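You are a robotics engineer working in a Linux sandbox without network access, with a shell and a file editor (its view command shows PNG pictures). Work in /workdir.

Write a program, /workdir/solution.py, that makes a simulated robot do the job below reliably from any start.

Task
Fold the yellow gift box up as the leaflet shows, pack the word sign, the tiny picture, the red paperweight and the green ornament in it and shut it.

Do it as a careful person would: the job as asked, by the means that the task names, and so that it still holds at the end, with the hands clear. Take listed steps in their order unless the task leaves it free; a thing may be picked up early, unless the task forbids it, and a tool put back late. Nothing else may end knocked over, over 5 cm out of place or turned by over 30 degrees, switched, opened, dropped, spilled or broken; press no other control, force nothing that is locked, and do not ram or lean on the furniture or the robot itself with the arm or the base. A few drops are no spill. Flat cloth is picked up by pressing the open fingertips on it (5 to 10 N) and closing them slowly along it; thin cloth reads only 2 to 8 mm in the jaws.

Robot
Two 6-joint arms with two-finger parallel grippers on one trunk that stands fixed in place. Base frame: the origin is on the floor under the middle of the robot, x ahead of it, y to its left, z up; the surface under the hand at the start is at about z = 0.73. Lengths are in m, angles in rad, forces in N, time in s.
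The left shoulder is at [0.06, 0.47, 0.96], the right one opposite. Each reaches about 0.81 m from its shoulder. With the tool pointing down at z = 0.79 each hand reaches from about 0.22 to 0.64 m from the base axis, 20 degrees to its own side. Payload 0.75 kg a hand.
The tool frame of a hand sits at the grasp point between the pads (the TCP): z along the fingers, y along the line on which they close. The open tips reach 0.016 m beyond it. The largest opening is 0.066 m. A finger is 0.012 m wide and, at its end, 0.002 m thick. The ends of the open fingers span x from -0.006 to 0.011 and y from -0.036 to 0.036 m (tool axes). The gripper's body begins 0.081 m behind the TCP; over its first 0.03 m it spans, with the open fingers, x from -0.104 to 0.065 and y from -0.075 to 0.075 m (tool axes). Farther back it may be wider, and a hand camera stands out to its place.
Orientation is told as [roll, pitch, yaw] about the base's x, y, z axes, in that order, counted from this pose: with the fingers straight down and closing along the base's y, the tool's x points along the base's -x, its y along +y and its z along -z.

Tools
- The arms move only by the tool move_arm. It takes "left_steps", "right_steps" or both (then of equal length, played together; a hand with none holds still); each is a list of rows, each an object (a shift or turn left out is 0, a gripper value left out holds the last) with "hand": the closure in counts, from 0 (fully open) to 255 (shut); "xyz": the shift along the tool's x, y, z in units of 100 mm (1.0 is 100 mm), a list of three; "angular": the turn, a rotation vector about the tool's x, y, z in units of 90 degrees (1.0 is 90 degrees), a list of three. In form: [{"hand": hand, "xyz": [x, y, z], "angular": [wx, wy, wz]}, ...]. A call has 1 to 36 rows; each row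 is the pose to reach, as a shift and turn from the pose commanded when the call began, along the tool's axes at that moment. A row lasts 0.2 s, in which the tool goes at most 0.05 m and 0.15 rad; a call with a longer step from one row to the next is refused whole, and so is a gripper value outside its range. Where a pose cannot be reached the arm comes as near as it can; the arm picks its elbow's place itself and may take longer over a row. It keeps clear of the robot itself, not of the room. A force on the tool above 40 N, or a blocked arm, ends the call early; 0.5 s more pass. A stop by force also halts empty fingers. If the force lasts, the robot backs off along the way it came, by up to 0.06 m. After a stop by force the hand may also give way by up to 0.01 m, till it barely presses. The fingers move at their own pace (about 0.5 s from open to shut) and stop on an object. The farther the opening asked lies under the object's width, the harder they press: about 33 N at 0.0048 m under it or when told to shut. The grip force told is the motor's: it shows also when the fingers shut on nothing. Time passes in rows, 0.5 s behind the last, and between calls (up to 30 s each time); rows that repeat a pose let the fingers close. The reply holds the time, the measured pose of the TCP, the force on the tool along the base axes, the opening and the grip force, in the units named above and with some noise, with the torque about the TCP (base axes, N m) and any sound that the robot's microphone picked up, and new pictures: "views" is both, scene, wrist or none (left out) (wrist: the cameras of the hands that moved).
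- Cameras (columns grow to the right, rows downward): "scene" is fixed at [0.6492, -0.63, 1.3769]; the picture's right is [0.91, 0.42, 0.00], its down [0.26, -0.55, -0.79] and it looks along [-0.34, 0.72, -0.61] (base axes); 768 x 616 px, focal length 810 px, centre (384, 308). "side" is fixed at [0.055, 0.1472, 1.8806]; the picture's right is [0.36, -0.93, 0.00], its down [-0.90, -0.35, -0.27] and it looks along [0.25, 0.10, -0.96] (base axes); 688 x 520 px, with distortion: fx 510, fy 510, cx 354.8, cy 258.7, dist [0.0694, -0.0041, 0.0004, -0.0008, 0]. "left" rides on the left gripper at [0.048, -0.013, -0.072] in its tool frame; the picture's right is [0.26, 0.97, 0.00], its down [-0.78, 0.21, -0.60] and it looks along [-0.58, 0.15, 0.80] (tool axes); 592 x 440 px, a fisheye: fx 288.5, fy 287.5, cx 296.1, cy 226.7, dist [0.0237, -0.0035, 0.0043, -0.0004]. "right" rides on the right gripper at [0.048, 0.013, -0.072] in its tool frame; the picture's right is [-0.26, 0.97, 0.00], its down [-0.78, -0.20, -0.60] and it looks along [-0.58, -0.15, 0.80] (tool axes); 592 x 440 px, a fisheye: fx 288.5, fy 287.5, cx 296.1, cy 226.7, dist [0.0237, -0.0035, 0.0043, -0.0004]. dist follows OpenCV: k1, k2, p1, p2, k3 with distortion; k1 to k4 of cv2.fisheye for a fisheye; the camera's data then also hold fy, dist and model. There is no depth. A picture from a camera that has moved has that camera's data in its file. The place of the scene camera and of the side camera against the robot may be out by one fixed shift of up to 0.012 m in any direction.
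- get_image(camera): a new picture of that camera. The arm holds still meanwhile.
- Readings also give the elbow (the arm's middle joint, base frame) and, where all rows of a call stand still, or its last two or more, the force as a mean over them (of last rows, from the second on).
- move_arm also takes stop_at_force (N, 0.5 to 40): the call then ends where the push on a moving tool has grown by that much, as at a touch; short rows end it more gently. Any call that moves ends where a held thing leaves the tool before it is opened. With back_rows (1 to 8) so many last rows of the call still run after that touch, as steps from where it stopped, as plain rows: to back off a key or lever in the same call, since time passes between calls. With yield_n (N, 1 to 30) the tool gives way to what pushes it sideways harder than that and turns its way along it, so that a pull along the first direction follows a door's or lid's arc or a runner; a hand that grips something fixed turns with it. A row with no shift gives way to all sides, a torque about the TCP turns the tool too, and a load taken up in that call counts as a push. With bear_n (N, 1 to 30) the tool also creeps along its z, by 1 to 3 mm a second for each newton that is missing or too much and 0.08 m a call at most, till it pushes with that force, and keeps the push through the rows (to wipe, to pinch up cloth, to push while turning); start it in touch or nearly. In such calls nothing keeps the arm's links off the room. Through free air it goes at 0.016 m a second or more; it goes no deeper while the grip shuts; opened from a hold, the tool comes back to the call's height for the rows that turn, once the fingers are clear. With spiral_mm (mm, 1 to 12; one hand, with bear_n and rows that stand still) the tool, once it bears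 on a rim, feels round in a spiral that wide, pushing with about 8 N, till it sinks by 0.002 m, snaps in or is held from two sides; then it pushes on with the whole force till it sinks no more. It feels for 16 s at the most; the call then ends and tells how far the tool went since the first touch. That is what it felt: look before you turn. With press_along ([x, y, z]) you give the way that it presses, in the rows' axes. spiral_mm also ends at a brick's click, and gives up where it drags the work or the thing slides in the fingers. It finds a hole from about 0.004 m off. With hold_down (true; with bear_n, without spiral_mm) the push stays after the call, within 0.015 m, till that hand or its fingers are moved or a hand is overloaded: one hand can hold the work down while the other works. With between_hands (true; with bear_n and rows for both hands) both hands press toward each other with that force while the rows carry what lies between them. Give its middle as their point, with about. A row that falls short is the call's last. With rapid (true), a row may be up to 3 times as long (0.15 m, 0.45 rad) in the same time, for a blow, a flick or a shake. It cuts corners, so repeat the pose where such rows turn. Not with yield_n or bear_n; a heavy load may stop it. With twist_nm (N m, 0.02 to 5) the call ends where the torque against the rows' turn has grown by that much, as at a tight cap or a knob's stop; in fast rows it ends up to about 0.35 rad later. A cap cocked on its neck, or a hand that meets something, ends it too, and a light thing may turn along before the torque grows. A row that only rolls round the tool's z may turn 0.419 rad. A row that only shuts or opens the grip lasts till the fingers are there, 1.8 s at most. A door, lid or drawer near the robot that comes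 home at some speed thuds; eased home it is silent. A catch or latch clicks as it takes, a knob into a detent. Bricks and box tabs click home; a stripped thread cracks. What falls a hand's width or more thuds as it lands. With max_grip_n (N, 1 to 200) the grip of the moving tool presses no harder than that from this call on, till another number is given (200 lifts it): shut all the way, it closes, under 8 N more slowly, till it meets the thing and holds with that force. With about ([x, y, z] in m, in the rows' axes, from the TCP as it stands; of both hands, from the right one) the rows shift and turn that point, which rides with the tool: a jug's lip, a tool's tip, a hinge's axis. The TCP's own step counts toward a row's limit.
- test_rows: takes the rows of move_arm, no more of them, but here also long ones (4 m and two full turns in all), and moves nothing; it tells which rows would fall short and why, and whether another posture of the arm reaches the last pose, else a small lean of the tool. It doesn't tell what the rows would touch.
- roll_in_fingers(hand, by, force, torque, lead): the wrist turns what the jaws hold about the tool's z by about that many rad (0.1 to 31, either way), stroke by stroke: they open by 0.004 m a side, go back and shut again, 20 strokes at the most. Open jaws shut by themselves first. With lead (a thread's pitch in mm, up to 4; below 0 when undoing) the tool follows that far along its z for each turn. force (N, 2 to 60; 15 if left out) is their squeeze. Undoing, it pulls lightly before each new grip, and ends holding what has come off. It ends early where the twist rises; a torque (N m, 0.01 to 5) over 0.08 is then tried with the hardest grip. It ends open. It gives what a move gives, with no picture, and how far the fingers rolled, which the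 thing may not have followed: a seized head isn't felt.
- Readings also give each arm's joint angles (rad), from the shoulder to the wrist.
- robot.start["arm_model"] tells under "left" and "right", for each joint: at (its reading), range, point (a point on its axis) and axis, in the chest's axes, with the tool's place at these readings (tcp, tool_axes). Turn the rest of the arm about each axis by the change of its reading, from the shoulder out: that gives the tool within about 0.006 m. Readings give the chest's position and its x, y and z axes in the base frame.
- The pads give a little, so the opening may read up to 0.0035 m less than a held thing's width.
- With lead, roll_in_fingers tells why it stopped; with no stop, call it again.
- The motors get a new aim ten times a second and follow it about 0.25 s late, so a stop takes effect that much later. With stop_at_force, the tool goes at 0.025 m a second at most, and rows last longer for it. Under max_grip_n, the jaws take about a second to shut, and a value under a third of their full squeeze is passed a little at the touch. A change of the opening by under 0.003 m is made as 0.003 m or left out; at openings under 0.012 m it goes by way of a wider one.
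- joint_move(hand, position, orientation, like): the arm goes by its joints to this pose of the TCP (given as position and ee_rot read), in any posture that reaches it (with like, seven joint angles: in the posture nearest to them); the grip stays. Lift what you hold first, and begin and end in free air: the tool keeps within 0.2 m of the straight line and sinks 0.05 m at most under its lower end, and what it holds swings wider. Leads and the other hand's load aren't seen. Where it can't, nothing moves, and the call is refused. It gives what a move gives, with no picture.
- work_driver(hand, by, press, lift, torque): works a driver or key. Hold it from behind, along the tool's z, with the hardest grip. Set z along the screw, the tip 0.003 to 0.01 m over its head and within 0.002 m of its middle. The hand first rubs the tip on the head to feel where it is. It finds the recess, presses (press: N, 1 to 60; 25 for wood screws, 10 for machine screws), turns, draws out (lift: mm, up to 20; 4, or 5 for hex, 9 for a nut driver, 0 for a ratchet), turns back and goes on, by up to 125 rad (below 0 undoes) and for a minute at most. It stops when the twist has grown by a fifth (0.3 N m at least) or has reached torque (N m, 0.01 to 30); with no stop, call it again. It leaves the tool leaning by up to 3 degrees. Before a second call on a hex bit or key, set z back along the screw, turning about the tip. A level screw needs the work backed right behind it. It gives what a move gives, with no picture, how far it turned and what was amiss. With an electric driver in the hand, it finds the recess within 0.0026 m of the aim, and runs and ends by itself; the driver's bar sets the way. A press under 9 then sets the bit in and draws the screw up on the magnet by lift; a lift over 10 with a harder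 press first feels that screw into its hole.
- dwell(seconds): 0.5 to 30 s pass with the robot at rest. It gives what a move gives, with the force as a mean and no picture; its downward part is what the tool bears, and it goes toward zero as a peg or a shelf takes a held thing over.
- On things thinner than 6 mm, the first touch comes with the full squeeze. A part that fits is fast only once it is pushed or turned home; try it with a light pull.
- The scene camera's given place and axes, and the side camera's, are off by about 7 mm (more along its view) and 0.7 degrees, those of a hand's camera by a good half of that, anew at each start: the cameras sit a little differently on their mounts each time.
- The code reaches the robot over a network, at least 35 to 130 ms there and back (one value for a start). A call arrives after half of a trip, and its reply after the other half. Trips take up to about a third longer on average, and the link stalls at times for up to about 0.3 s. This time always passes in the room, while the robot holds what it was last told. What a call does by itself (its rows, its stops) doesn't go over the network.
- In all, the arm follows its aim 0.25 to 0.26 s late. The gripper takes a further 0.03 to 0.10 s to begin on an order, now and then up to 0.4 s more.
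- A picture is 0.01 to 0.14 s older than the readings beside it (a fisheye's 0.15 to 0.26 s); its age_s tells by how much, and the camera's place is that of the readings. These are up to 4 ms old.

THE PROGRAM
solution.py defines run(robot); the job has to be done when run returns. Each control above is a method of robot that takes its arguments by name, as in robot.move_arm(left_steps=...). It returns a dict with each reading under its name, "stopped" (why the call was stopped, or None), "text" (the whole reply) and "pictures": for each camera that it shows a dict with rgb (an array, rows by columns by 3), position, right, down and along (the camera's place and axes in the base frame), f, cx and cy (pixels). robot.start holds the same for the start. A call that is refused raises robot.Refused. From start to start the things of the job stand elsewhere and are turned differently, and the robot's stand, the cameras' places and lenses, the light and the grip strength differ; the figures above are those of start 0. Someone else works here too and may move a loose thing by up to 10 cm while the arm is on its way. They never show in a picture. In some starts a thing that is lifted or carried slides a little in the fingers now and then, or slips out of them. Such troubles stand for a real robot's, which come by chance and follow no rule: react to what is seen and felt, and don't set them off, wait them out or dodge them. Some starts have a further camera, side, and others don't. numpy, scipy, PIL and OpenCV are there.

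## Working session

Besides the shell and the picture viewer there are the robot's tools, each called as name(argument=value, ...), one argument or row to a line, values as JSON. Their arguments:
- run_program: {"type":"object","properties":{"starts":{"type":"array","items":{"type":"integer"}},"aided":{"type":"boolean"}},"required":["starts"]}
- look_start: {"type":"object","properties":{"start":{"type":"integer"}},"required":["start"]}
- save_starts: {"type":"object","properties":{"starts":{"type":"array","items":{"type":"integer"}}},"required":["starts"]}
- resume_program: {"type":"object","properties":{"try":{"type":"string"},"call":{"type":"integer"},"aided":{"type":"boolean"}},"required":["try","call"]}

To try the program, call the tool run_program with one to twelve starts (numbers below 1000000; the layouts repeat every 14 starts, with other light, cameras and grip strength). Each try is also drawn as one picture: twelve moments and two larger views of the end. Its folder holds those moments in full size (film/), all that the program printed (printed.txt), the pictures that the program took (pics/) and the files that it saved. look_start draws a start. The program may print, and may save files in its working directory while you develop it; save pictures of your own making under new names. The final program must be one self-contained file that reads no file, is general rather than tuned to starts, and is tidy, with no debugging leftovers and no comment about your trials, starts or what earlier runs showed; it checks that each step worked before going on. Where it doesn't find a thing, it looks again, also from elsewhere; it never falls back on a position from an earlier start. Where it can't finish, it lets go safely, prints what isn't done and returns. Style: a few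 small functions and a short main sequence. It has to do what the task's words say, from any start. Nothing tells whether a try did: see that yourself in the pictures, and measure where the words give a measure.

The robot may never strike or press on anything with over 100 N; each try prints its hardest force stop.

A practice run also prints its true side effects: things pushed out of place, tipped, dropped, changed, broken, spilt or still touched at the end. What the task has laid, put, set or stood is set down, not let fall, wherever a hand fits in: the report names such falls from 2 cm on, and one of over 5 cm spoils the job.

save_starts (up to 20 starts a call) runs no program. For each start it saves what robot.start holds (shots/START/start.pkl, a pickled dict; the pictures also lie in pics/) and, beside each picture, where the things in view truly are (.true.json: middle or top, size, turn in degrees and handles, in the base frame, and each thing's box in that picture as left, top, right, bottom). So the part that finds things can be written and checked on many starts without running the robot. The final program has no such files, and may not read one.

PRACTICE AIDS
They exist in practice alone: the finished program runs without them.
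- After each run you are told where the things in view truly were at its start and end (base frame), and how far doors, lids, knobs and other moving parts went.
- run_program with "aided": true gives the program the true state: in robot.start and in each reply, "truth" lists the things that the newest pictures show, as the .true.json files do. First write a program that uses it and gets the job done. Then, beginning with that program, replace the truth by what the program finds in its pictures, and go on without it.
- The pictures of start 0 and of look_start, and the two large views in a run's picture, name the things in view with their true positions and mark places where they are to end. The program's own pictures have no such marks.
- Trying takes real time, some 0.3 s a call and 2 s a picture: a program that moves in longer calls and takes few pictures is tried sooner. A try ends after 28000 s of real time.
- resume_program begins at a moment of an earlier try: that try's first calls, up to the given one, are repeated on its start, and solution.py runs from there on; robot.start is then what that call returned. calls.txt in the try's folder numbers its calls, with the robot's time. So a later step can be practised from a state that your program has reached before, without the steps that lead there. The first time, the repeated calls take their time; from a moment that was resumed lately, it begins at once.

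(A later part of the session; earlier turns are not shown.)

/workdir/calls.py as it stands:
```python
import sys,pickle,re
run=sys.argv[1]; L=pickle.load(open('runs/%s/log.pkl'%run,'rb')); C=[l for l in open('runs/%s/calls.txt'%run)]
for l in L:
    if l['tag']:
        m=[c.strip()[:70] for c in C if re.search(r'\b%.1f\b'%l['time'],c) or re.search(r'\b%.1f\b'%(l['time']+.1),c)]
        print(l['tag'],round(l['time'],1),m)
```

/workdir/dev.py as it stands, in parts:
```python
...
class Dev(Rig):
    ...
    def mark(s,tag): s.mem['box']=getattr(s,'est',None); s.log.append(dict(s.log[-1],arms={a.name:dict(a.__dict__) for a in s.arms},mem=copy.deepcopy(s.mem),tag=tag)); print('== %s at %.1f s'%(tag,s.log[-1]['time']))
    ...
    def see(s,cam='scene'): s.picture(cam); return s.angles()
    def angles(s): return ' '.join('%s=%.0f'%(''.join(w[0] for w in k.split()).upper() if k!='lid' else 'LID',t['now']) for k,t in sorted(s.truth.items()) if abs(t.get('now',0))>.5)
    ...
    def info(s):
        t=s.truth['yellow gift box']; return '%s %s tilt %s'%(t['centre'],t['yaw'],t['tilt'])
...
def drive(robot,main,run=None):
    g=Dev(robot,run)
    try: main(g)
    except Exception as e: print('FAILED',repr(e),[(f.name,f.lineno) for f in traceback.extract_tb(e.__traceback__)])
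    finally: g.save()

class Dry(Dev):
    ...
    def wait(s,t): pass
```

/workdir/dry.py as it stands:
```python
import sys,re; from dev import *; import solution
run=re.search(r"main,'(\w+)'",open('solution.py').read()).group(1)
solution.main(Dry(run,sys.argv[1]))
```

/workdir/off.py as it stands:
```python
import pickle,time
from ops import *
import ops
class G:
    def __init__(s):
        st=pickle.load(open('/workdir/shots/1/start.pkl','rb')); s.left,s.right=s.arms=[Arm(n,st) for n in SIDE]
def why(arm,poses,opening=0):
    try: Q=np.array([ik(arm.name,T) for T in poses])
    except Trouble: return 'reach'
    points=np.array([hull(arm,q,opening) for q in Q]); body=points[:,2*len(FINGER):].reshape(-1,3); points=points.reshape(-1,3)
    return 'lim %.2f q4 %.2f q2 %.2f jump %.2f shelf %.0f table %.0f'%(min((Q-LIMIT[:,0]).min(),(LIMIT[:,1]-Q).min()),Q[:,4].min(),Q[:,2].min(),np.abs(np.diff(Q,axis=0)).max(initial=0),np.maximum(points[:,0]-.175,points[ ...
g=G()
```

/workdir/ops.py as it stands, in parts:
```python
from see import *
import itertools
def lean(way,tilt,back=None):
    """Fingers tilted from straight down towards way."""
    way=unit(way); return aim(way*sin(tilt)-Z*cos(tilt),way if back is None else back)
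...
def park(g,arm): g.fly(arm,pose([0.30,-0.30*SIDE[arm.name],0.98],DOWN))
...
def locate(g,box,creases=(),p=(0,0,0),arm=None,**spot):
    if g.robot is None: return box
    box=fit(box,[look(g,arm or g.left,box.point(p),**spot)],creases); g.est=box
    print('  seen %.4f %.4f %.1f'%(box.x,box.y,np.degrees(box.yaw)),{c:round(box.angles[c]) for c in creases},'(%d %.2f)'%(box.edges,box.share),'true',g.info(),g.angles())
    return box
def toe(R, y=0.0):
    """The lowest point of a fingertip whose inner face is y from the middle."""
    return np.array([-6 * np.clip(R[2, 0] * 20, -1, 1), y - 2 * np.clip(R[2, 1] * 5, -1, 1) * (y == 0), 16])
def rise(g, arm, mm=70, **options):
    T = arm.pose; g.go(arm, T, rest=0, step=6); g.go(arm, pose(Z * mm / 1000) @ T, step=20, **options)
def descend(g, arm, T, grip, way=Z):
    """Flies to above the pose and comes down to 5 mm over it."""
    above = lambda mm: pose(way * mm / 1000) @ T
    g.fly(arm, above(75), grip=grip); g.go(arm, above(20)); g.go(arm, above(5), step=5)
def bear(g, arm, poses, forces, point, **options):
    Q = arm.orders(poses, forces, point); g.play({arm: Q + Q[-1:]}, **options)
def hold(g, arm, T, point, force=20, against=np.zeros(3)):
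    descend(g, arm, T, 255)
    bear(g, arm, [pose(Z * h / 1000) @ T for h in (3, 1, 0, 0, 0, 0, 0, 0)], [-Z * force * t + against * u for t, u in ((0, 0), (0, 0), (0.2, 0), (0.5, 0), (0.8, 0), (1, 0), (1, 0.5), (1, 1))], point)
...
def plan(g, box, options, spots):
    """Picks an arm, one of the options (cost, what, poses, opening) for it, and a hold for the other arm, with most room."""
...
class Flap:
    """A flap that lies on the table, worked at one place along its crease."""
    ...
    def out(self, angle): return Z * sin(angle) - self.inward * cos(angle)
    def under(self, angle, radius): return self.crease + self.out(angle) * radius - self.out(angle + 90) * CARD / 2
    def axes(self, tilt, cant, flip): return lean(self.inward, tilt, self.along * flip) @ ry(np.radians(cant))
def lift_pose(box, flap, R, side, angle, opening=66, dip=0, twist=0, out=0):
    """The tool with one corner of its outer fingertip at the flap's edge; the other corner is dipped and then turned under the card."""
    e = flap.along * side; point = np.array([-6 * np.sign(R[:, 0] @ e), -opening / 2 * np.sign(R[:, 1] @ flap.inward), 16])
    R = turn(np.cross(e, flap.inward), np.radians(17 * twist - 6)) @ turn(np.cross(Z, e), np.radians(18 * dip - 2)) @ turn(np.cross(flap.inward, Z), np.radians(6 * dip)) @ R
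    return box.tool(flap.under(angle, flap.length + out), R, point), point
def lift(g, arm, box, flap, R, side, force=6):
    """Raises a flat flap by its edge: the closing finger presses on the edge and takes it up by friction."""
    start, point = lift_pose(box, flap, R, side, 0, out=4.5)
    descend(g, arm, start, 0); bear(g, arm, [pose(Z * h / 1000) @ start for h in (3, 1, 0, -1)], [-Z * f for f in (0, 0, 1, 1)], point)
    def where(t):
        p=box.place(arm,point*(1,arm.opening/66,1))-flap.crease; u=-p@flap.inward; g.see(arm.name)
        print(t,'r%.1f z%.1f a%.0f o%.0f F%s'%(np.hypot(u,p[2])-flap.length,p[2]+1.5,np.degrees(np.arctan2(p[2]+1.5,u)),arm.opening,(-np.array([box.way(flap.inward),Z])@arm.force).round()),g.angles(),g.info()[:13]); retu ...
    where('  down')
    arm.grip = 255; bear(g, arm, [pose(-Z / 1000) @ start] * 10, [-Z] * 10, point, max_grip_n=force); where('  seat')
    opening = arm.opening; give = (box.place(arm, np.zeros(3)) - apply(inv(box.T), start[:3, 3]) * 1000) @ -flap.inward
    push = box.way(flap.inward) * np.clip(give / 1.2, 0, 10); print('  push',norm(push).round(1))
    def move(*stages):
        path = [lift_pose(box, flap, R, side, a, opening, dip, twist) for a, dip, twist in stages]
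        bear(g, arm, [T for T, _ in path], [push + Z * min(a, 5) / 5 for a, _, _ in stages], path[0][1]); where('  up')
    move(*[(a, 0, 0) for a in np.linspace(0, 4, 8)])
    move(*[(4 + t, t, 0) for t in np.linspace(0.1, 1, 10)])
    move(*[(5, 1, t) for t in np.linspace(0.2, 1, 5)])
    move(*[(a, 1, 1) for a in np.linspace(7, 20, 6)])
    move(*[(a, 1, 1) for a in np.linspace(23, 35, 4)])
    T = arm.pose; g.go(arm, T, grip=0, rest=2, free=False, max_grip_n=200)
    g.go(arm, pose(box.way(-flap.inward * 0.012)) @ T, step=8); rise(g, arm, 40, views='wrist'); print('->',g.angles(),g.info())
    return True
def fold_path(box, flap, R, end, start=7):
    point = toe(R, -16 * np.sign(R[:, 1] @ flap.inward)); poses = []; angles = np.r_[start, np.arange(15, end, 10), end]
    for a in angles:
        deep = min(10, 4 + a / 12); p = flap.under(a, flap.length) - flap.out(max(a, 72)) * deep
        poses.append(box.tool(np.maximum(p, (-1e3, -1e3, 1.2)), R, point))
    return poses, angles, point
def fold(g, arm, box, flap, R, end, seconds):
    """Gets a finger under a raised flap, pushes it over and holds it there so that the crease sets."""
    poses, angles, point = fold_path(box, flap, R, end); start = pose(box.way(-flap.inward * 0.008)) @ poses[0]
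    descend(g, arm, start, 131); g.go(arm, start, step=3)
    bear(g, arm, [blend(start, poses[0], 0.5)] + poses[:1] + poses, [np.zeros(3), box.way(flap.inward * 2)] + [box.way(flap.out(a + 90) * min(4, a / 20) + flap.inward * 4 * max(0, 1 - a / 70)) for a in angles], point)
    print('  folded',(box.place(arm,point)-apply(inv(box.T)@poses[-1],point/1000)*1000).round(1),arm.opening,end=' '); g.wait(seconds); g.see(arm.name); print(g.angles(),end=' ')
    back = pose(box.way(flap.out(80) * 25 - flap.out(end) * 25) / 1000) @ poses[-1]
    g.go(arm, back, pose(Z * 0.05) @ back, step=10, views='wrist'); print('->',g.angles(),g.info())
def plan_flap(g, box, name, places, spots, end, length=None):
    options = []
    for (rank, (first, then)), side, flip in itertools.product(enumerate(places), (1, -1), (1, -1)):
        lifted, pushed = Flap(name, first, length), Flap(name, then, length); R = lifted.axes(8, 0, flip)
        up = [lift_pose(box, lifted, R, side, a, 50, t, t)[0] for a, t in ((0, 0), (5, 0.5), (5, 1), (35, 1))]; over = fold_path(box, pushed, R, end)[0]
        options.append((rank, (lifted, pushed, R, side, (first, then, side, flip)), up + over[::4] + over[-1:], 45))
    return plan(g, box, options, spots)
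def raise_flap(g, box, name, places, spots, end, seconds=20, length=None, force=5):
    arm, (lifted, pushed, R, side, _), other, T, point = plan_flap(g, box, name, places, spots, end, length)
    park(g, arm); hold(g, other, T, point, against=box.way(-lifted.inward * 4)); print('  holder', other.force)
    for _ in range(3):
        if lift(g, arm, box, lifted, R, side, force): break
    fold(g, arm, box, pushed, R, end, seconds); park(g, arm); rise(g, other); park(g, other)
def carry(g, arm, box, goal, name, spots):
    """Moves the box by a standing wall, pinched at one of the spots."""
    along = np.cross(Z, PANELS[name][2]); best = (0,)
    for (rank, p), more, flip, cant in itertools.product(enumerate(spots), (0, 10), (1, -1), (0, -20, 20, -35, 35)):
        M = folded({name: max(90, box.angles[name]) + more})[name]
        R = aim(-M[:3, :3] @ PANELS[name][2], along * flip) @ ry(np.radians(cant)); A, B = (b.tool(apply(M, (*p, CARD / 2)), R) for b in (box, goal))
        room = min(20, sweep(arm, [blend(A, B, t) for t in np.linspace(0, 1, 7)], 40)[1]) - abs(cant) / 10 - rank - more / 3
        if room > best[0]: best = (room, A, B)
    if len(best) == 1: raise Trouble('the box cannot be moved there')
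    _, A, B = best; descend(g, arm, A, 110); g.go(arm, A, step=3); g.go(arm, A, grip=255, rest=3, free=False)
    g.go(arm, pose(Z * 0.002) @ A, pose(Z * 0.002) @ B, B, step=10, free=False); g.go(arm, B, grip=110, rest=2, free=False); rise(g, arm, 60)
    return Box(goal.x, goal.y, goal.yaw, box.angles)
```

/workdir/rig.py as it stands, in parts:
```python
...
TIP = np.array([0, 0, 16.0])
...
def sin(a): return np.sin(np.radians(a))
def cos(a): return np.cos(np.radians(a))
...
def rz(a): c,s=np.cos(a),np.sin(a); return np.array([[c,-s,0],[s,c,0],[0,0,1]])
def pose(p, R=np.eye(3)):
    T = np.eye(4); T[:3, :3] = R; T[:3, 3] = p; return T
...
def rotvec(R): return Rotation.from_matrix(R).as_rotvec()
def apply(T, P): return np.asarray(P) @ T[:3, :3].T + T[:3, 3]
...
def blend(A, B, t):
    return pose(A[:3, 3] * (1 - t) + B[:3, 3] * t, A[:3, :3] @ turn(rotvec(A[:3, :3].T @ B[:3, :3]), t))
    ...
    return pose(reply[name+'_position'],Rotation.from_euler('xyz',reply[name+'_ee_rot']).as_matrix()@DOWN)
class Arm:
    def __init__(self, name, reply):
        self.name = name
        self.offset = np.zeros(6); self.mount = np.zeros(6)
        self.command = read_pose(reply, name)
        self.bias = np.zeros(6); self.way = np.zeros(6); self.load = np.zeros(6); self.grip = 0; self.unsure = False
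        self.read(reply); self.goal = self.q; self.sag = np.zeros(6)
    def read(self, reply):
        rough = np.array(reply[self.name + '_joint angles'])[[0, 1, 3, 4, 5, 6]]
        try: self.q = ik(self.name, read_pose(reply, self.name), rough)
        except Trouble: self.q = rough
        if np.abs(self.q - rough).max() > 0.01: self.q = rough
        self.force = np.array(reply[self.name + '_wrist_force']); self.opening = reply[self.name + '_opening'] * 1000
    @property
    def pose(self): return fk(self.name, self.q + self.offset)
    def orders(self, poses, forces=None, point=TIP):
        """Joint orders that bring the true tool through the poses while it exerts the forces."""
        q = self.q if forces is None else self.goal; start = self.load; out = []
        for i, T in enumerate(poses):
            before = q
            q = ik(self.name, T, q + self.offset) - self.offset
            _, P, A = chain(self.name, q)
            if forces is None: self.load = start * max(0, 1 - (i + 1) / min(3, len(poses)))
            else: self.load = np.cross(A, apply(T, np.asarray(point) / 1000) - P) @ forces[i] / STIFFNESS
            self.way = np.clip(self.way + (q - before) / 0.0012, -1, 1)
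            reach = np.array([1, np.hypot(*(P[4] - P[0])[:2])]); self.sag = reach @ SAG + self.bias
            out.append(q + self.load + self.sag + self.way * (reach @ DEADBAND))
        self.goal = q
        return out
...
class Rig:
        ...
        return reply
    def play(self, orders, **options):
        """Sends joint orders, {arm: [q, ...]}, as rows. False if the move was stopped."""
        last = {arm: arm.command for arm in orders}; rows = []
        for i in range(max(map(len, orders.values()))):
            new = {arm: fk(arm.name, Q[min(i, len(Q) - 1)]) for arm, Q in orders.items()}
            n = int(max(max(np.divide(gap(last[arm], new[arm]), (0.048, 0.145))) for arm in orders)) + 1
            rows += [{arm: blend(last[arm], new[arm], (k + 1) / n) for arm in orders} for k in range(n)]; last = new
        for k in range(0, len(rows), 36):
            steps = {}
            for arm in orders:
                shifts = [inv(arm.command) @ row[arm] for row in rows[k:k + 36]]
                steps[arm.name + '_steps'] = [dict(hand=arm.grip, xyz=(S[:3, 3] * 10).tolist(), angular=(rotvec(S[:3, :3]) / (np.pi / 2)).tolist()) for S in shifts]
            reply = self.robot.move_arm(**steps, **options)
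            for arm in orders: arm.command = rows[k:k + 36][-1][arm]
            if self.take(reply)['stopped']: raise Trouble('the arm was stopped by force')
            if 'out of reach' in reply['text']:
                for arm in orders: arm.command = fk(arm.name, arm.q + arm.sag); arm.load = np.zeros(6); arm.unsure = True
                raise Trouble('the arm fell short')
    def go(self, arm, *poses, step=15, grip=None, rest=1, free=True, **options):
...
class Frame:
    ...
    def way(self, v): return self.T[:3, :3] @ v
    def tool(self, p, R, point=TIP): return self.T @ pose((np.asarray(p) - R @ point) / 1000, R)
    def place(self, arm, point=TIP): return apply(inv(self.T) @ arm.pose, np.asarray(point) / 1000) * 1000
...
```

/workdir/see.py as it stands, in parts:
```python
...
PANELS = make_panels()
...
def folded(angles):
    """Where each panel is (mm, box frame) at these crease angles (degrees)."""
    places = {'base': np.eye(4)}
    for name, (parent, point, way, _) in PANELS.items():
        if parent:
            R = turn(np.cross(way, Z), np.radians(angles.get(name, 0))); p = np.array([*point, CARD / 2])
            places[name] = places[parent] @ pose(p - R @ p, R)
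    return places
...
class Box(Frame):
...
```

```bash
cd /workdir && python3 - <<'E'
s=open('ops.py').read()
a=s.index("    start, point = lift_pose(box, flap, R, side, 0, out=4.5)"); b=s.index("    move(*[(a, 0, 0)")
s=s[:a]+'''    start, point = lift_pose(box, flap, R, side, 0, out=4)
    descend(g, arm, start, 0); bear(g, arm, [pose(Z * h / 1000) @ start for h in (3, 1, 0, -1)], [-Z * f for f in (0, 0, 1, 2)], point)
    def where(t):
        p=box.place(arm,point*(1,arm.opening/66,1))-flap.crease; u=-p@flap.inward; g.see(arm.name)
        print(t,'r%.1f z%.1f a%.0f o%.0f F%s'%(np.hypot(u,p[2])-flap.length,p[2]+1.5,np.degrees(np.arctan2(p[2]+1.5,u)),arm.opening,(-np.array([box.way(flap.inward),Z])@arm.force).round()),g.angles(),g.info()[:13]); return p
    where('  down'); floor = box.place(arm, point)[2]
    arm.grip = 255; bear(g, arm, [pose(-Z / 1000) @ start] * 10, [-Z * 2] * 10, point, max_grip_n=force); where('  seat')
    opening = arm.opening; seat = box.place(arm, point * (1, opening / 66, 1)); flap = copy.copy(flap); arm.goal = arm.q
    flap.crease = flap.crease + (*seat[:2], floor) - flap.under(0, flap.length); push = box.way(flap.inward) * 6.5
    def move(*stages):
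        path = [lift_pose(box, flap, R, side, a, opening, dip, twist) for a, dip, twist in stages]
        bear(g, arm, [T for T, _ in path], [push + Z * (min(a, 5) / 2 - 1.5) for a, _, _ in stages], path[0][1]); where('  up')
    move(*[(0, 0, 0)] * 3)
'''+s[b:]
s=s.replace("import itertools","import itertools, copy").replace("length=None, force=5):","length=None, force=4.5):").replace("lifted.axes(8, 0, flip)","lifted.axes(7, 0, flip)")
open('ops.py','w').write(s)
E
python3 calls.py 032_start1 | tail -2
cat > solution.py <<'E'
import sys; sys.path.insert(0,'/workdir')
from dev import *; from ops import *
def run(robot): drive(robot,main,'032_start1')
def main(g):
    box=g.est
    s=1; raise_flap(g,box,('side',s),[(10,30),(20,40)],[(0,-10),(-25*s,-10),(0,-20),(-25*s,-20)],132)
    box.angles['side',s]=80; box=locate(g,box,[('side',s)]); g.mark('sides')
E
python3 dry.py carried | grep -v '^  up'
```

```text
carried 238.2 ['89 238.2 s move_arm', '90 238.2 s get_image']
sides 337.9 ['129 337.9 s move_arm', '130 338.0 s get_image']
  plan 18 left (20, 40, 1, 1) hold ((-25, -10), 40, 0, 90)
  holder [ 2.5  1.8 -0.3]
  down r4.1 z-1.0 a-1 o66 F[-1.  6.] LS=79 RBE=1 [0.312, 0.156
  seat r-28.5 z3.0 a15 o0 F[-1.  6.] LS=79 RBE=1 [0.312, 0.156
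-> LS=79 RBE=1 [0.312, 0.156, 0.732] -22.0 tilt 0
  folded [-0.  0.  0.] 32.09411764705882 LS=79 RBE=1 -> LS=79 RBE=1 [0.312, 0.156, 0.732] -22.0 tilt 0
== sides at 238.2 s
```

resume_program(
  try="032_start1",
  call=90,
  aided=true,
)

```text
start 1: the program ran to its end; ended at 339 s after 42 calls; force stops 0; side effects: none; picture: runs/033_start1/film.png
truly, at the start (base frame, m): yellow gift box middle [0.292, 0.093, 0.731], turned -47.0 degrees; word sign middle [0.559, -0.056, 0.75], turned -60.0 degrees; yellow gift box inside top [0.293, 0.094, 0.733], turned -47.0 degrees; tiny picture middle [0.596, -0.151, 0.748], turned -74.0 degrees; red paperweight middle [0.466, -0.092, 0.751], turned -52.0 degrees; green ornament middle [0.504, -0.179, 0.75], turned -86.0 degrees; yellow gift box back wall middle [0.358, 0.154, 0.731], turned to -0.0 degrees (shut 90.0, open 0.0); yellow gift box right back ear middle [0.429, 0.076, 0.731], turned to 0.0 degrees (shut 90.0, open 0.0); yellow gift box right side middle [0.363, 0.015, 0.731], turned to 0.0 degrees (shut 90.0, open 0.0); yellow gift box left back ear middle [0.287, 0.231, 0.731], turned to 0.0 degrees (shut 90.0, open 0.0); yellow gift box lid middle [0.421, 0.211, 0.731], turned to -0.0 degrees (shut 90.0, open 0.0); yellow gift box left side middle [0.221, 0.17, 0.731], turned to 0.0 degrees (shut 90.0, open 0.0); yellow gift box right front ear middle [0.296, -0.046, 0.731], turned to 0.0 degrees (shut 90.0, open 0.0); yellow gift box front wall middle [0.225, 0.032, 0.731], turned to -0.0 degrees (shut 90.0, open 0.0); yellow gift box right lid wing middle [0.488, 0.143, 0.731], turned to 0.0 degrees (shut 90.0, open 0.0); yellow gift box left lid wing middle [0.358,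 0.283, 0.731], turned to 0.0 degrees (shut 90.0, open 0.0)
truly, at the end (base frame, m): yellow gift box middle [0.313, 0.157, 0.731], turned -21.0 degrees; word sign middle [0.559, -0.056, 0.75], turned -60.0 degrees; yellow gift box inside top [0.313, 0.159, 0.733], turned -21.0 degrees; tiny picture middle [0.596, -0.151, 0.748], turned -74.0 degrees; red paperweight middle [0.466, -0.092, 0.751], turned -52.0 degrees; green ornament middle [0.504, -0.179, 0.75], turned -86.0 degrees; yellow gift box left side middle [0.229, 0.189, 0.751], turned to 79.0 degrees (shut 90.0, open 0.0); yellow gift box left back ear middle [0.262, 0.273, 0.75], turned to 0.0 degrees (shut 90.0, open 0.0); yellow gift box back wall middle [0.345, 0.241, 0.731], turned to 0.0 degrees (shut 90.0, open 0.0); yellow gift box left front ear middle [0.196, 0.104, 0.751], turned to 0.0 degrees (shut 90.0, open 0.0); yellow gift box front wall middle [0.28, 0.073, 0.732], turned to 0.0 degrees (shut 90.0, open 0.0); yellow gift box right side middle [0.411, 0.119, 0.732], turned to 0.0 degrees (shut 90.0, open 0.0); yellow gift box wall top middle [0.272, 0.052, 0.732], turned to -0.0 degrees (shut 90.0, open 0.0); yellow gift box right back ear middle [0.443, 0.203, 0.732], turned to 0.6 degrees (shut 90.0, open 0.0); yellow gift box inner wall middle [0.264, 0.031, 0.732], turned to -0.0 degrees (shut 90.0, open 0.0); yellow gift box lid middle [0.376, 0.321, 0.732], turned to 0.0 degrees (shut 90.0, open 0.0)
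truly, parts that move: yellow gift box back wall turns from 90 (shut) to 0 (open) degrees: -0 at the start, -0 to 0.5 on the way, 0 at the end; yellow gift box right back ear turns from 90 (shut) to 0 (open) degrees: 0 at the start, 0 to 0.6 on the way, 0.6 at the end; yellow gift box right side turns from 90 (shut) to 0 (open) degrees: 0 at the start, 0 to 5 on the way, 0 at the end; yellow gift box left back ear turns from 90 (shut) to 0 (open) degrees: 0 at the start, 0 to 0 on the way, 0 at the end; yellow gift box lid turns from 90 (shut) to 0 (open) degrees: -0 at the start, -0 to 0.1 on the way, 0 at the end; yellow gift box left side turns from 90 (shut) to 0 (open) degrees: 0 at the start, 0 to 100.1 on the way, 79 at the end; yellow gift box right front ear turns from 90 (shut) to 0 (open) degrees: 0 at the start, 0 to 0 on the way, 0 at the end; yellow gift box front wall turns from 90 (shut) to 0 (open) degrees: -0 at the start, -0 to -0 on the way, 0 at the end
restored 94 238.2 238.2 carried
  plan 18 left (20, 40, 1, 1) hold ((-25, -10), 40, 0, 90)
  holder [-3.5  3.1 21.7]
  down r4.2 z-1.3 a-2 o66 F[ 0. -3.] LS=79 RBE=1 [0.312, 0.156
  seat r-2.9 z0.7 a1 o42 F[ 2. -2.] LS=79 RBE=1 RS=2 [0.312, 0.157
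  up r0.1 z0.5 a1 o42 F[-2. -3.] LS=79 RBE=1 [0.312, 0.157
  up r0.1 z4.0 a6 o39 F[12.  7.] LS=79 RBE=1 RS=5 [0.312, 0.157
  up r-15.3 z5.9 a14 o20 F[-9. -3.] LS=79 RBE=1 [0.311, 0.157
  up r-26.8 z6.8 a30 o0 F[13.  5.] LS=79 RBE=1 [0.312, 0.157
  up r-21.7 z16.7 a61 o0 F[11.  7.] LS=79 RBE=1 [0.312, 0.157
  up r-14.7 z25.8 a78 o0 F[11.  6.] LS=79 RBE=1 [0.312, 0.157
-> LS=79 RBE=1 [0.312, 0.157, 0.731] -21.0 tilt 0
  folded [-5.  -2.2 -2.5] 31.9 LS=79 RBE=1 -> LS=79 RBE=1 [0.312, 0.157, 0.731] -21.0 tilt 0
  seen 0.3174 0.1641 -20.3 {('side', 1): 93} (200 0.90) true [0.313, 0.157, 0.731] -21.0 tilt 0 LS=79 RBE=1
== sides at 339.0 s
```

```bash
cd /workdir && python3 - <<'E'
s=open('ops.py').read()
a=s.index("def lift_pose("); b=s.index("def fold_path(")
s=s[:a]+'''def lift_pose(box, flap, R, angle, opening=66, out=0):
    point = np.array([0, -opening / 2 * np.sign(R[:, 1] @ flap.inward), 16])
    return box.tool(flap.under(angle, flap.length + out), R, point), point
def lift(g, arm, box, flap, R, gain=0.35):
    """Raises a flat flap by its edge: the closing finger finds the edge, the arm presses on it and takes it up by friction."""
    start, point = lift_pose(box, flap, R, 0, out=4)
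    descend(g, arm, start, 0); bear(g, arm, [pose(Z * h / 1000) @ start for h in (3, 1, 0, -1)], [-Z * f for f in (0, 0, 1, 3)], point)
    def where(t):
        p=box.place(arm,point*(1,arm.opening/66,1))-flap.crease; u=-p@flap.inward; g.see(arm.name)
        print(t,'r%.1f z%.1f a%.0f o%.0f F%s'%(np.hypot(u,p[2])-flap.length,p[2]+1.5,np.degrees(np.arctan2(p[2]+1.5,u)),arm.opening,(-np.array([box.way(flap.inward),Z])@arm.force).round()),g.angles(),g.info()[:13]); return p
    where('  down'); floor = box.place(arm, point)[2]
    arm.grip = 255; bear(g, arm, [pose(-Z / 1000) @ start] * 10, [-Z * 3] * 10, point, max_grip_n=4.5); where('  seat')
    opening = arm.opening; seat = box.place(arm, point * (1, opening / 66, 1)); flap = copy.copy(flap); arm.goal = arm.q
    flap.crease = flap.crease + (*seat[:2], floor) - flap.under(0, flap.length); held = 0
    for angles, seconds in ((np.r_[0, 0, 0:8.1:1], 0), (np.r_[9.5:14.1:1.5], 10), (np.r_[16:21:2], 10), (np.r_[22:27:2], 5), (np.r_[29:36:3], 0)):
        path = [lift_pose(box, flap, R, a, opening) for a in angles]
        bear(g, arm, [T for T, _ in path], [box.way(flap.out(a + 90) * (min(a, 20) / 6 - 1.5) - flap.out(a) * (6 + gain * min(a, 22))) for a in angles], path[0][1])
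        if seconds: g.wait(seconds)
        where('  up')
        if opening - arm.opening > 22: break
        held = angles[-1]
    T = arm.pose; g.go(arm, T, grip=0, rest=2, free=False, max_grip_n=200)
    g.go(arm, pose(box.way(-flap.inward * 0.012)) @ T, step=8); rise(g, arm, 40, views='wrist'); print('->',g.angles(),g.info())
    return held
'''+s[b:]
a=s.index("def plan_flap("); b=s.index("def carry(")
s=s[:a]+'''def plan_flap(g, box, name, places, spots, end, length=None):
    options = []
    for (rank, (first, then)), flip in itertools.product(enumerate(places), (1, -1)):
        lifted, pushed = Flap(name, first, length), Flap(name, then, length); R = lifted.axes(7, 0, flip)
        up = [lift_pose(box, lifted, R, a, 50)[0] for a in (0, 35)]; over = fold_path(box, pushed, R, end)[0]
        options.append((rank, (lifted, pushed, R, (first, then, flip)), up + over[::4] + over[-1:], 45))
    return plan(g, box, options, spots)
def raise_flap(g, box, name, places, spots, end, seconds=20, length=None):
    arm, (lifted, pushed, R, _), other, T, point = plan_flap(g, box, name, places, spots, end, length)
    park(g, arm); hold(g, other, T, point, 22, against=box.way(-lifted.inward * 5)); print('  holder', other.force)
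    held = 0
    for _ in range(3):
        held = lift(g, arm, box, lifted, R, 0.35 if held < 14 else 0)
        if held > 25 or g.robot is None: break
    fold(g, arm, box, pushed, R, end, seconds); park(g, arm); rise(g, other); park(g, other)
'''+s[b:]
open('ops.py','w').write(s)
E
python3 dry.py carried | grep -v '^  up'
```

```text
  plan 15 left (20, 40, 1) hold ((-25, -20), 40, 0, 90)
  holder [ 2.5  1.8 -0.3]
  down r4.1 z-1.0 a-1 o66 F[-1.  6.] LS=79 RBE=1 [0.312, 0.156
  seat r-28.6 z3.0 a16 o0 F[-1.  6.] LS=79 RBE=1 [0.312, 0.156
-> LS=79 RBE=1 [0.312, 0.156, 0.732] -22.0 tilt 0
  folded [-0.  0.  0.] 32.09411764705882 LS=79 RBE=1 -> LS=79 RBE=1 [0.312, 0.156, 0.732] -22.0 tilt 0
== sides at 238.2 s
```

resume_program(
  try="032_start1",
  call=90,
  aided=true,
)

```text
start 1: the program ran to its end; ended at 363 s after 43 calls; force stops 0; side effects: none; picture: runs/034_start1/film.png
truly, at the start (base frame, m): yellow gift box middle [0.292, 0.093, 0.731], turned -47.0 degrees; word sign middle [0.559, -0.056, 0.75], turned -60.0 degrees; yellow gift box inside top [0.293, 0.094, 0.733], turned -47.0 degrees; tiny picture middle [0.596, -0.151, 0.748], turned -74.0 degrees; red paperweight middle [0.466, -0.092, 0.751], turned -52.0 degrees; green ornament middle [0.504, -0.179, 0.75], turned -86.0 degrees; yellow gift box back wall middle [0.358, 0.154, 0.731], turned to -0.0 degrees (shut 90.0, open 0.0); yellow gift box right back ear middle [0.429, 0.076, 0.731], turned to 0.0 degrees (shut 90.0, open 0.0); yellow gift box right side middle [0.363, 0.015, 0.731], turned to 0.0 degrees (shut 90.0, open 0.0); yellow gift box left back ear middle [0.287, 0.231, 0.731], turned to 0.0 degrees (shut 90.0, open 0.0); yellow gift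 box lid middle [0.421, 0.211, 0.731], turned to -0.0 degrees (shut 90.0, open 0.0); yellow gift box left side middle [0.221, 0.17, 0.731], turned to 0.0 degrees (shut 90.0, open 0.0); yellow gift box right front ear middle [0.296, -0.046, 0.731], turned to 0.0 degrees (shut 90.0, open 0.0); yellow gift box front wall middle [0.225, 0.032, 0.731], turned to -0.0 degrees (shut 90.0, open 0.0); yellow gift box right lid wing middle [0.488, 0.143, 0.731], turned to 0.0 degrees (shut 90.0, open 0.0); yellow gift box left lid wing middle [0.358, 0.283, 0.731], turned to 0.0 degrees (shut 90.0, open 0.0)
truly, at the end (base frame, m): yellow gift box middle [0.308, 0.16, 0.731], turned -19.0 degrees; word sign middle [0.559, -0.056, 0.75], turned -60.0 degrees; yellow gift box inside top [0.309, 0.162, 0.733], turned -19.0 degrees; tiny picture middle [0.596, -0.151, 0.748], turned -74.0 degrees; red paperweight middle [0.466, -0.092, 0.751], turned -52.0 degrees; green ornament middle [0.504, -0.179, 0.75], turned -86.0 degrees; yellow gift box left side middle [0.224, 0.19, 0.751], turned to 79.0 degrees (shut 90.0, open 0.0); yellow gift box left back ear middle [0.254, 0.274, 0.75], turned to 0.0 degrees (shut 90.0, open 0.0); yellow gift box back wall middle [0.338, 0.245, 0.732], turned to 0.0 degrees (shut 90.0, open 0.0); yellow gift box left front ear middle [0.194, 0.104, 0.751], turned to 0.0 degrees (shut 90.0, open 0.0); yellow gift box front wall middle [0.278, 0.075, 0.732], turned to 0.0 degrees (shut 90.0, open 0.0); yellow gift box right side middle [0.407, 0.125, 0.734], turned to 8.3 degrees (shut 90.0, open 0.0); yellow gift box wall top middle [0.271, 0.053, 0.732], turned to -0.0 degrees (shut 90.0, open 0.0); yellow gift box right back ear middle [0.437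, 0.21, 0.735], turned to 0.6 degrees (shut 90.0, open 0.0); yellow gift box inner wall middle [0.263, 0.032, 0.732], turned to -0.0 degrees (shut 90.0, open 0.0); yellow gift box lid middle [0.367, 0.325, 0.732], turned to -0.0 degrees (shut 90.0, open 0.0)
truly, parts that move: yellow gift box back wall turns from 90 (shut) to 0 (open) degrees: -0 at the start, -0 to 0.1 on the way, 0 at the end; yellow gift box right back ear turns from 90 (shut) to 0 (open) degrees: 0 at the start, 0 to 0.6 on the way, 0.6 at the end; yellow gift box right side turns from 90 (shut) to 0 (open) degrees: 0 at the start, 0 to 32 on the way, 8.3 at the end; yellow gift box left back ear turns from 90 (shut) to 0 (open) degrees: 0 at the start, 0 to 0 on the way, 0 at the end; yellow gift box lid turns from 90 (shut) to 0 (open) degrees: -0 at the start, -0 to 0.1 on the way, -0 at the end; yellow gift box left side turns from 90 (shut) to 0 (open) degrees: 0 at the start, 0 to 79.2 on the way, 79 at the end; yellow gift box right front ear turns from 90 (shut) to 0 (open) degrees: 0 at the start, 0 to 0 on the way, 0 at the end; yellow gift box front wall turns from 90 (shut) to 0 (open) degrees: -0 at the start, -0 to -0 on the way, 0 at the end
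restored 94 238.2 238.2 carried
  plan 15 left (20, 40, 1) hold ((-25, -20), 40, 0, 90)
  holder [-6.5  0.1 24.4]
  down r2.9 z-1.6 a-2 o65 F[ 1. -8.] LS=79 RBE=1 [0.312, 0.157
  seat r-2.9 z-1.4 a-2 o45 F[ 7. -1.] LS=79 RBE=1 [0.312, 0.157
  up r-0.2 z6.2 a9 o43 F[14.  6.] LS=79 RBE=1 RS=9 [0.312, 0.158
  up r-3.6 z9.1 a15 o40 F[16.  6.] LS=79 RBE=1 RS=13 [0.309, 0.159
  up r-5.5 z14.8 a25 o35 F[17.  3.] LS=79 RBE=1 RS=22 [0.307, 0.16,
  up r-5.9 z16.1 a28 o37 F[15.  4.] LS=79 RBE=1 RS=24 [0.307, 0.16,
  up r-5.5 z21.3 a38 o37 F[21.  3.] LS=79 RBE=1 RS=32 [0.307, 0.161
-> LS=79 RBE=1 RS=10 [0.307, 0.16, 0.731] -19.0 tilt 0
  folded [-5.2 -1.1 -3.6] 31.9 LS=79 RBE=1 RS=8 -> LS=79 RBE=1 RS=8 [0.308, 0.16, 0.731] -19.0 tilt 0
  seen 0.3123 0.1670 -18.7 {('side', 1): 83} (194 0.86) true [0.308, 0.16, 0.731] -19.0 tilt 0 LS=79 RBE=1 RS=8
== sides at 362.8 s
```

```bash
cd /workdir && python3 - <<'E'
s=open('rig.py').read()
s=s.replace("def play(self, orders, **options):","def play(self, orders, grips=None, **options):")
s=s.replace("last = {arm: arm.command for arm in orders}; rows = []","last = {arm: arm.command for arm in orders}; rows = []; hands = []")
s=s.replace("for k in range(n)]; last = new\n","for k in range(n)]; last = new\n            hands += [grips and grips[min(i, len(grips) - 1)]] * n\n")
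s=s.replace("[dict(hand=arm.grip, xyz=(S[:3, 3] * 10).tolist(), angular=(rotvec(S[:3, :3]) / (np.pi / 2)).tolist()) for S in shifts]","[dict(hand=arm.grip if hand is None else hand, xyz=(S[:3, 3] * 10).tolist(), angular=(rotvec(S[:3, :3]) / (np.pi / 2)).tolist()) for S, hand in zip(shifts, hands[k:])]")
s=s.replace("class Arm:","def counts(opening): return int(round(255 * (1 - opening / 66)))\nclass Arm:")
open('rig.py','w').write(s)
s=open('ops.py').read()
s=s.replace("def lift(g, arm, box, flap, R, gain=0.35)","def lift(g, arm, box, flap, R, least, most)").replace("(6 + gain * min(a, 22))","min(least + a / 4, most)")
s=s.replace("        held = angles[-1]\n","        held = angles[-1]; edge = box.place(arm, point * (1, arm.opening / 66, 1)); shift = flap.inward * (flap.inward @ (edge - nominal.under(held, flap.length)))\n")
s=s.replace("flap = copy.copy(flap); arm.goal = arm.q","nominal, flap = flap, copy.copy(flap); arm.goal = arm.q; shift = np.zeros(3)").replace("    return held\n","    return held, shift\n")
s=s.replace("p=box.place(arm,point*(1,arm.opening/66,1))-flap.crease; u=-p@flap.inward; g.see(arm.name)","p=box.place(arm,point*(1,arm.opening/66,1))-flap.crease; u=-p@flap.inward").replace(".round()),g.angles(),g.info()[:13]); return p",".round()),end=';'); return p")
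a=s.index("def fold_path("); b=s.index("def carry(")
s=s[:a]+'''def side_path(flap):
    """Where the fingertip goes to push a side wall up and far over, and the force that it needs."""
    return [(np.maximum(flap.under(a, flap.length) - flap.out(max(a, 72)) * min(10, 5 + a / 12), (-999, -999, 0.8)),
             flap.out(a + 90) * min(4, a / 20) + flap.inward * np.interp(a, (30, 80), (6, 0))) for a in np.r_[7, 7, 12:133:10]]
def front_path(flap):
    """Where the fingertip goes to stand the front wall up, and the force that it needs."""
    edge = [(flap.under(a, flap.length) - Z * min(10, 6 + a / 5), flap.inward * 4) for a in np.r_[5, 5, 8:24:3]]
    return edge + [(flap.crease - flap.inward * d + Z * 24, flap.inward * np.interp(d, (1.5, 30), (7, 3))) for d in np.linspace(68, 1.5, 11)]
def fold_poses(box, flap, R, path): 
    point = toe(R, -18 * np.sign(R[:, 1] @ flap.inward)); return [box.tool(p, R, point) for p, _ in path(flap)], point
def fold(g, arm, box, flap, R, path, seconds):
    """Gets a finger under a raised flap, pushes it over and holds it there so that the crease sets."""
    poses, point = fold_poses(box, flap, R, path); start = pose(box.way(-flap.inward * 0.008)) @ poses[0]; forces = [box.way(f) for _, f in path(flap)]
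    descend(g, arm, start, counts(36)); g.go(arm, start, step=3, free=False)
    bear(g, arm, [blend(start, poses[0], 0.5), poses[0]] + poses, [np.zeros(3), forces[0] / 3] + forces, point)
    print('  folded',(box.place(arm,point)-apply(inv(box.T)@poses[-1],point/1000)*1000).round(1),end=' '); g.wait(seconds); g.see(arm.name); print(g.angles(),end=' ')
    back = pose(box.way(Z * 0.008 - flap.inward * 0.03)) @ poses[-1]
    g.go(arm, back, pose(Z * 0.07) @ back, step=10, views='wrist'); print('->',g.angles(),g.info())
def plan_flap(g, box, name, places, spots, path, length=None):
    options = []
    for (rank, (first, then)), flip in itertools.product(enumerate(places), (1, -1)):
        lifted, pushed = Flap(name, first, length), Flap(name, then, length); R = lifted.axes(7, 0, flip)
        up = [lift_pose(box, lifted, R, a, 50)[0] for a in (0, 35)]; over = fold_poses(box, pushed, R, path)[0]
        options.append((rank, (lifted, pushed, R, (first, then, flip)), up + over[::4] + over[-1:], 45))
    return plan(g, box, options, spots)
def raise_flap(g, box, name, places, spots, path, force=(6, 9), length=None):
    arm, (lifted, pushed, R, _), other, T, point = plan_flap(g, box, name, places, spots, path, length)
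    park(g, arm); hold(g, other, T, point, 22, against=box.way(-lifted.inward * 5)); print('  holder', other.force)
    held = 0
    for _ in range(3):
        held, shift = lift(g, arm, box, lifted, R, force[0], force[held < 14]); print('  held',held,shift.round(1))
        box = Box(*box.point(shift)[:2], box.yaw, box.angles)
        if held > 25 or g.robot is None: break
    fold(g, arm, box, pushed, R, path, 20); park(g, arm); rise(g, other); park(g, other)
def ear_path(box, name, R):
    side = PANELS[name][0]; s = side[1]; end = np.sign(PANELS[name][2][1]); point = np.array([0, 0, 16 + 13 / R[2, 2]])
    angles = np.r_[-12:150:12, 150]; places = [folded({side: box.angles[side], name: a})[name] for a in angles]
    return [box.tool(apply(M, (123 * s, 94 * end, -10)), R, point) for M in places], [box.way(M[:3, 2]) * max(a, 0) / 80 for M, a in zip(places, angles)], point
def plan_ear(g, box, name):
    options = []; s = name[1]; end = np.sign(PANELS[name][2][1])
    for way, tilt, spin in itertools.product(range(0, 360, 45), (0, 12, 24, 36), range(0, 360, 90)):
        if tilt or way in (0, 45):
            R = lean((cos(way), sin(way), 0), tilt) @ rz(np.radians(spin)); poses = ear_path(box, name, R)[0]
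            options.append((tilt / 6, (R, (way, tilt, spin)), poses[::7], 0))
    return plan(g, box, options, [(0, -20 * end), (-35 * s, -20 * end), (0, -45 * end), (-35 * s, -45 * end), (0, 10 * end)])
def fold_ear(g, box, name):
    arm, (R, _), other, T, point = plan_ear(g, box, name); park(g, arm); hold(g, other, T, point, 18)
    poses, forces, point = ear_path(box, name, R); descend(g, arm, poses[0], 255); g.go(arm, poses[0], step=3)
    bear(g, arm, poses, forces, point); g.wait(5); g.see(arm.name); print('  ',g.angles(),end=' ')
    g.go(arm, *poses[-2:-9:-1], step=8, rest=0); rise(g, arm, 50, views='wrist'); print('->',g.angles(),g.info()); park(g, arm); rise(g, other); park(g, other)
def roll_path(box, x, flip, last):
    """The tool's poses and openings while the front finger rolls the inner wall over and down and the rear one backs the front wall."""
    poses = []; openings = []
    for y, z, tilt, opening in ((-122, 62, 30, 42), (-90, 64, 30, 42), (-58, 63, 30, 42), (-46, 54, 30, 42), (-44, 44, 30, 42), (-39, 38, 26, 38), (-42, 31, 20, 33), (-46, 25, 13, 27), (-52, 20, 7, 21), (-58, 17, 3, 14), (-62, 16, 0, 10)):
        R = lean(Y, max(tilt, last), X * flip); poses.append(box.tool((x, y, z), R, (0, opening / 2 * np.sign(R[1, 1]), 16))); openings.append(opening)
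    return poses, openings
def plan_roll(g, box):
    options = [(last / 1.5, (0, flip, last, (flip, last)), roll_path(box, 0, flip, last)[0][::2], 42) for flip in (1, -1) for last in (0, 4, 8)]
    return plan(g, box, options, [(0, 35), (-35, 35), (0, 50), (-35, 50)])
def roll_front(g, box):
    arm, (x, flip, last, _), other, T, point = plan_roll(g, box); park(g, arm); hold(g, other, T, point, 20)
    poses, openings = roll_path(box, x, flip, last); descend(g, arm, poses[0], counts(openings[0]))
    for T, opening in zip(poses, openings):
        g.go(arm, T, step=6, grip=counts(opening) if opening > 12 else 255, free=False, rest=2, views='wrist'); print('  %.0f'%arm.opening,g.angles(),(box.place(arm)-apply(inv(box.T)@T,TIP/1000)*1000).round(0))
    g.wait(3); g.go(arm, T, grip=counts(25), free=False, rest=2); rise(g, arm, 60, views='wrist'); print('->',g.angles(),g.info()); park(g, arm); rise(g, other); park(g, other)
'''+s[b:]
open('ops.py','w').write(s)
E
cat > t1.py <<'E'
from off import *
def t(f,*a):
    t=time.time()
    try: f(*a)
    except Trouble as e: print('  none')
for x,y,a in ((.355,.125,-40),(.37,.12,-40),(.37,.11,-55),(.37,.11,-25),(.38,.14,-45)):
    box=Box(x,y,np.radians(a),{('side',-1):80,('side',1):80}); print(x,y,a); t0=time.time()
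    for n in ('front ear','back ear'):
        for s in (-1,1): t(plan_ear,g,box,(n,s))
    t(plan_flap,g,box,'front',[(0,0),(15,0),(-15,0)],[(0,20),(-30,20),(0,45),(-30,45)],front_path,84.3)
    t(plan_roll,g,box); print(time.time()-t0)
E
python3 t1.py
```

```text
0.355 0.125 -40
  plan 8 right (135, 12, 270) hold ((0, np.float64(20.0)), 40, -70, 0)
  plan 26 right (45, 12, 90) hold ((-35, np.float64(20.0)), 25, -35, -45)
  plan 26 left (0, 12, 0) hold ((35, np.float64(-20.0)), 25, 0, 45)
  plan 26 left (0, 0, 270) hold ((-35, np.float64(-20.0)), 40, 0, 0)
  plan 23 right (0, 0, 1) hold ((0, 45), 40, -70, -45)
  none
5.217821359634399
0.37 0.12 -40
  plan 4 left (45, 0, 180) hold ((35, np.float64(45.0)), 40, 0, 90)
  plan 26 right (45, 12, 90) hold ((-35, np.float64(20.0)), 25, -35, -45)
  plan 26 left (0, 12, 0) hold ((35, np.float64(-20.0)), 25, 0, 45)
  plan 26 left (0, 0, 270) hold ((-35, np.float64(-20.0)), 40, 0, 0)
  plan 23 right (0, 0, 1) hold ((0, 45), 40, -70, -45)
  plan 11 right (1, 4) hold ((0, 35), 40, -70, 0)
5.0452353954315186
0.37 0.11 -55
  plan 3 left (225, 12, 0) hold ((35, np.float64(20.0)), 40, 35, 45)
  plan 25 right (0, 0, 0) hold ((-35, np.float64(20.0)), 25, -70, 45)
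  plan 26 left (0, 12, 0) hold ((35, np.float64(-20.0)), 25, 0, 45)
  plan 26 left (315, 12, 270) hold ((-35, np.float64(-20.0)), 40, 0, 0)
  none
  none
4.593298435211182
0.37 0.11 -25
  plan 8 right (135, 12, 270) hold ((0, np.float64(20.0)), 40, -70, 0)
  plan 26 right (90, 12, 0) hold ((-35, np.float64(20.0)), 25, -35, 45)
  plan 26 left (0, 12, 90) hold ((35, np.float64(-20.0)), 25, 0, 90)
  plan 24 left (0, 0, 270) hold ((-35, np.float64(-45.0)), 25, 0, -45)
  plan 23 right (0, 0, 1) hold ((0, 45), 40, -70, -45)
  plan 25 right (1, 4) hold ((0, 35), 40, -70, -45)
5.548105716705322
0.38 0.14 -45
  none
  plan 26 right (90, 12, 90) hold ((-35, np.float64(20.0)), 25, -35, -45)
  plan 25 left (45, 0, 270) hold ((35, np.float64(-20.0)), 40, -35, 0)
  plan 26 left (45, 0, 0) hold ((-35, np.float64(-20.0)), 40, 0, 0)
  none
  none
3.586369276046753
```

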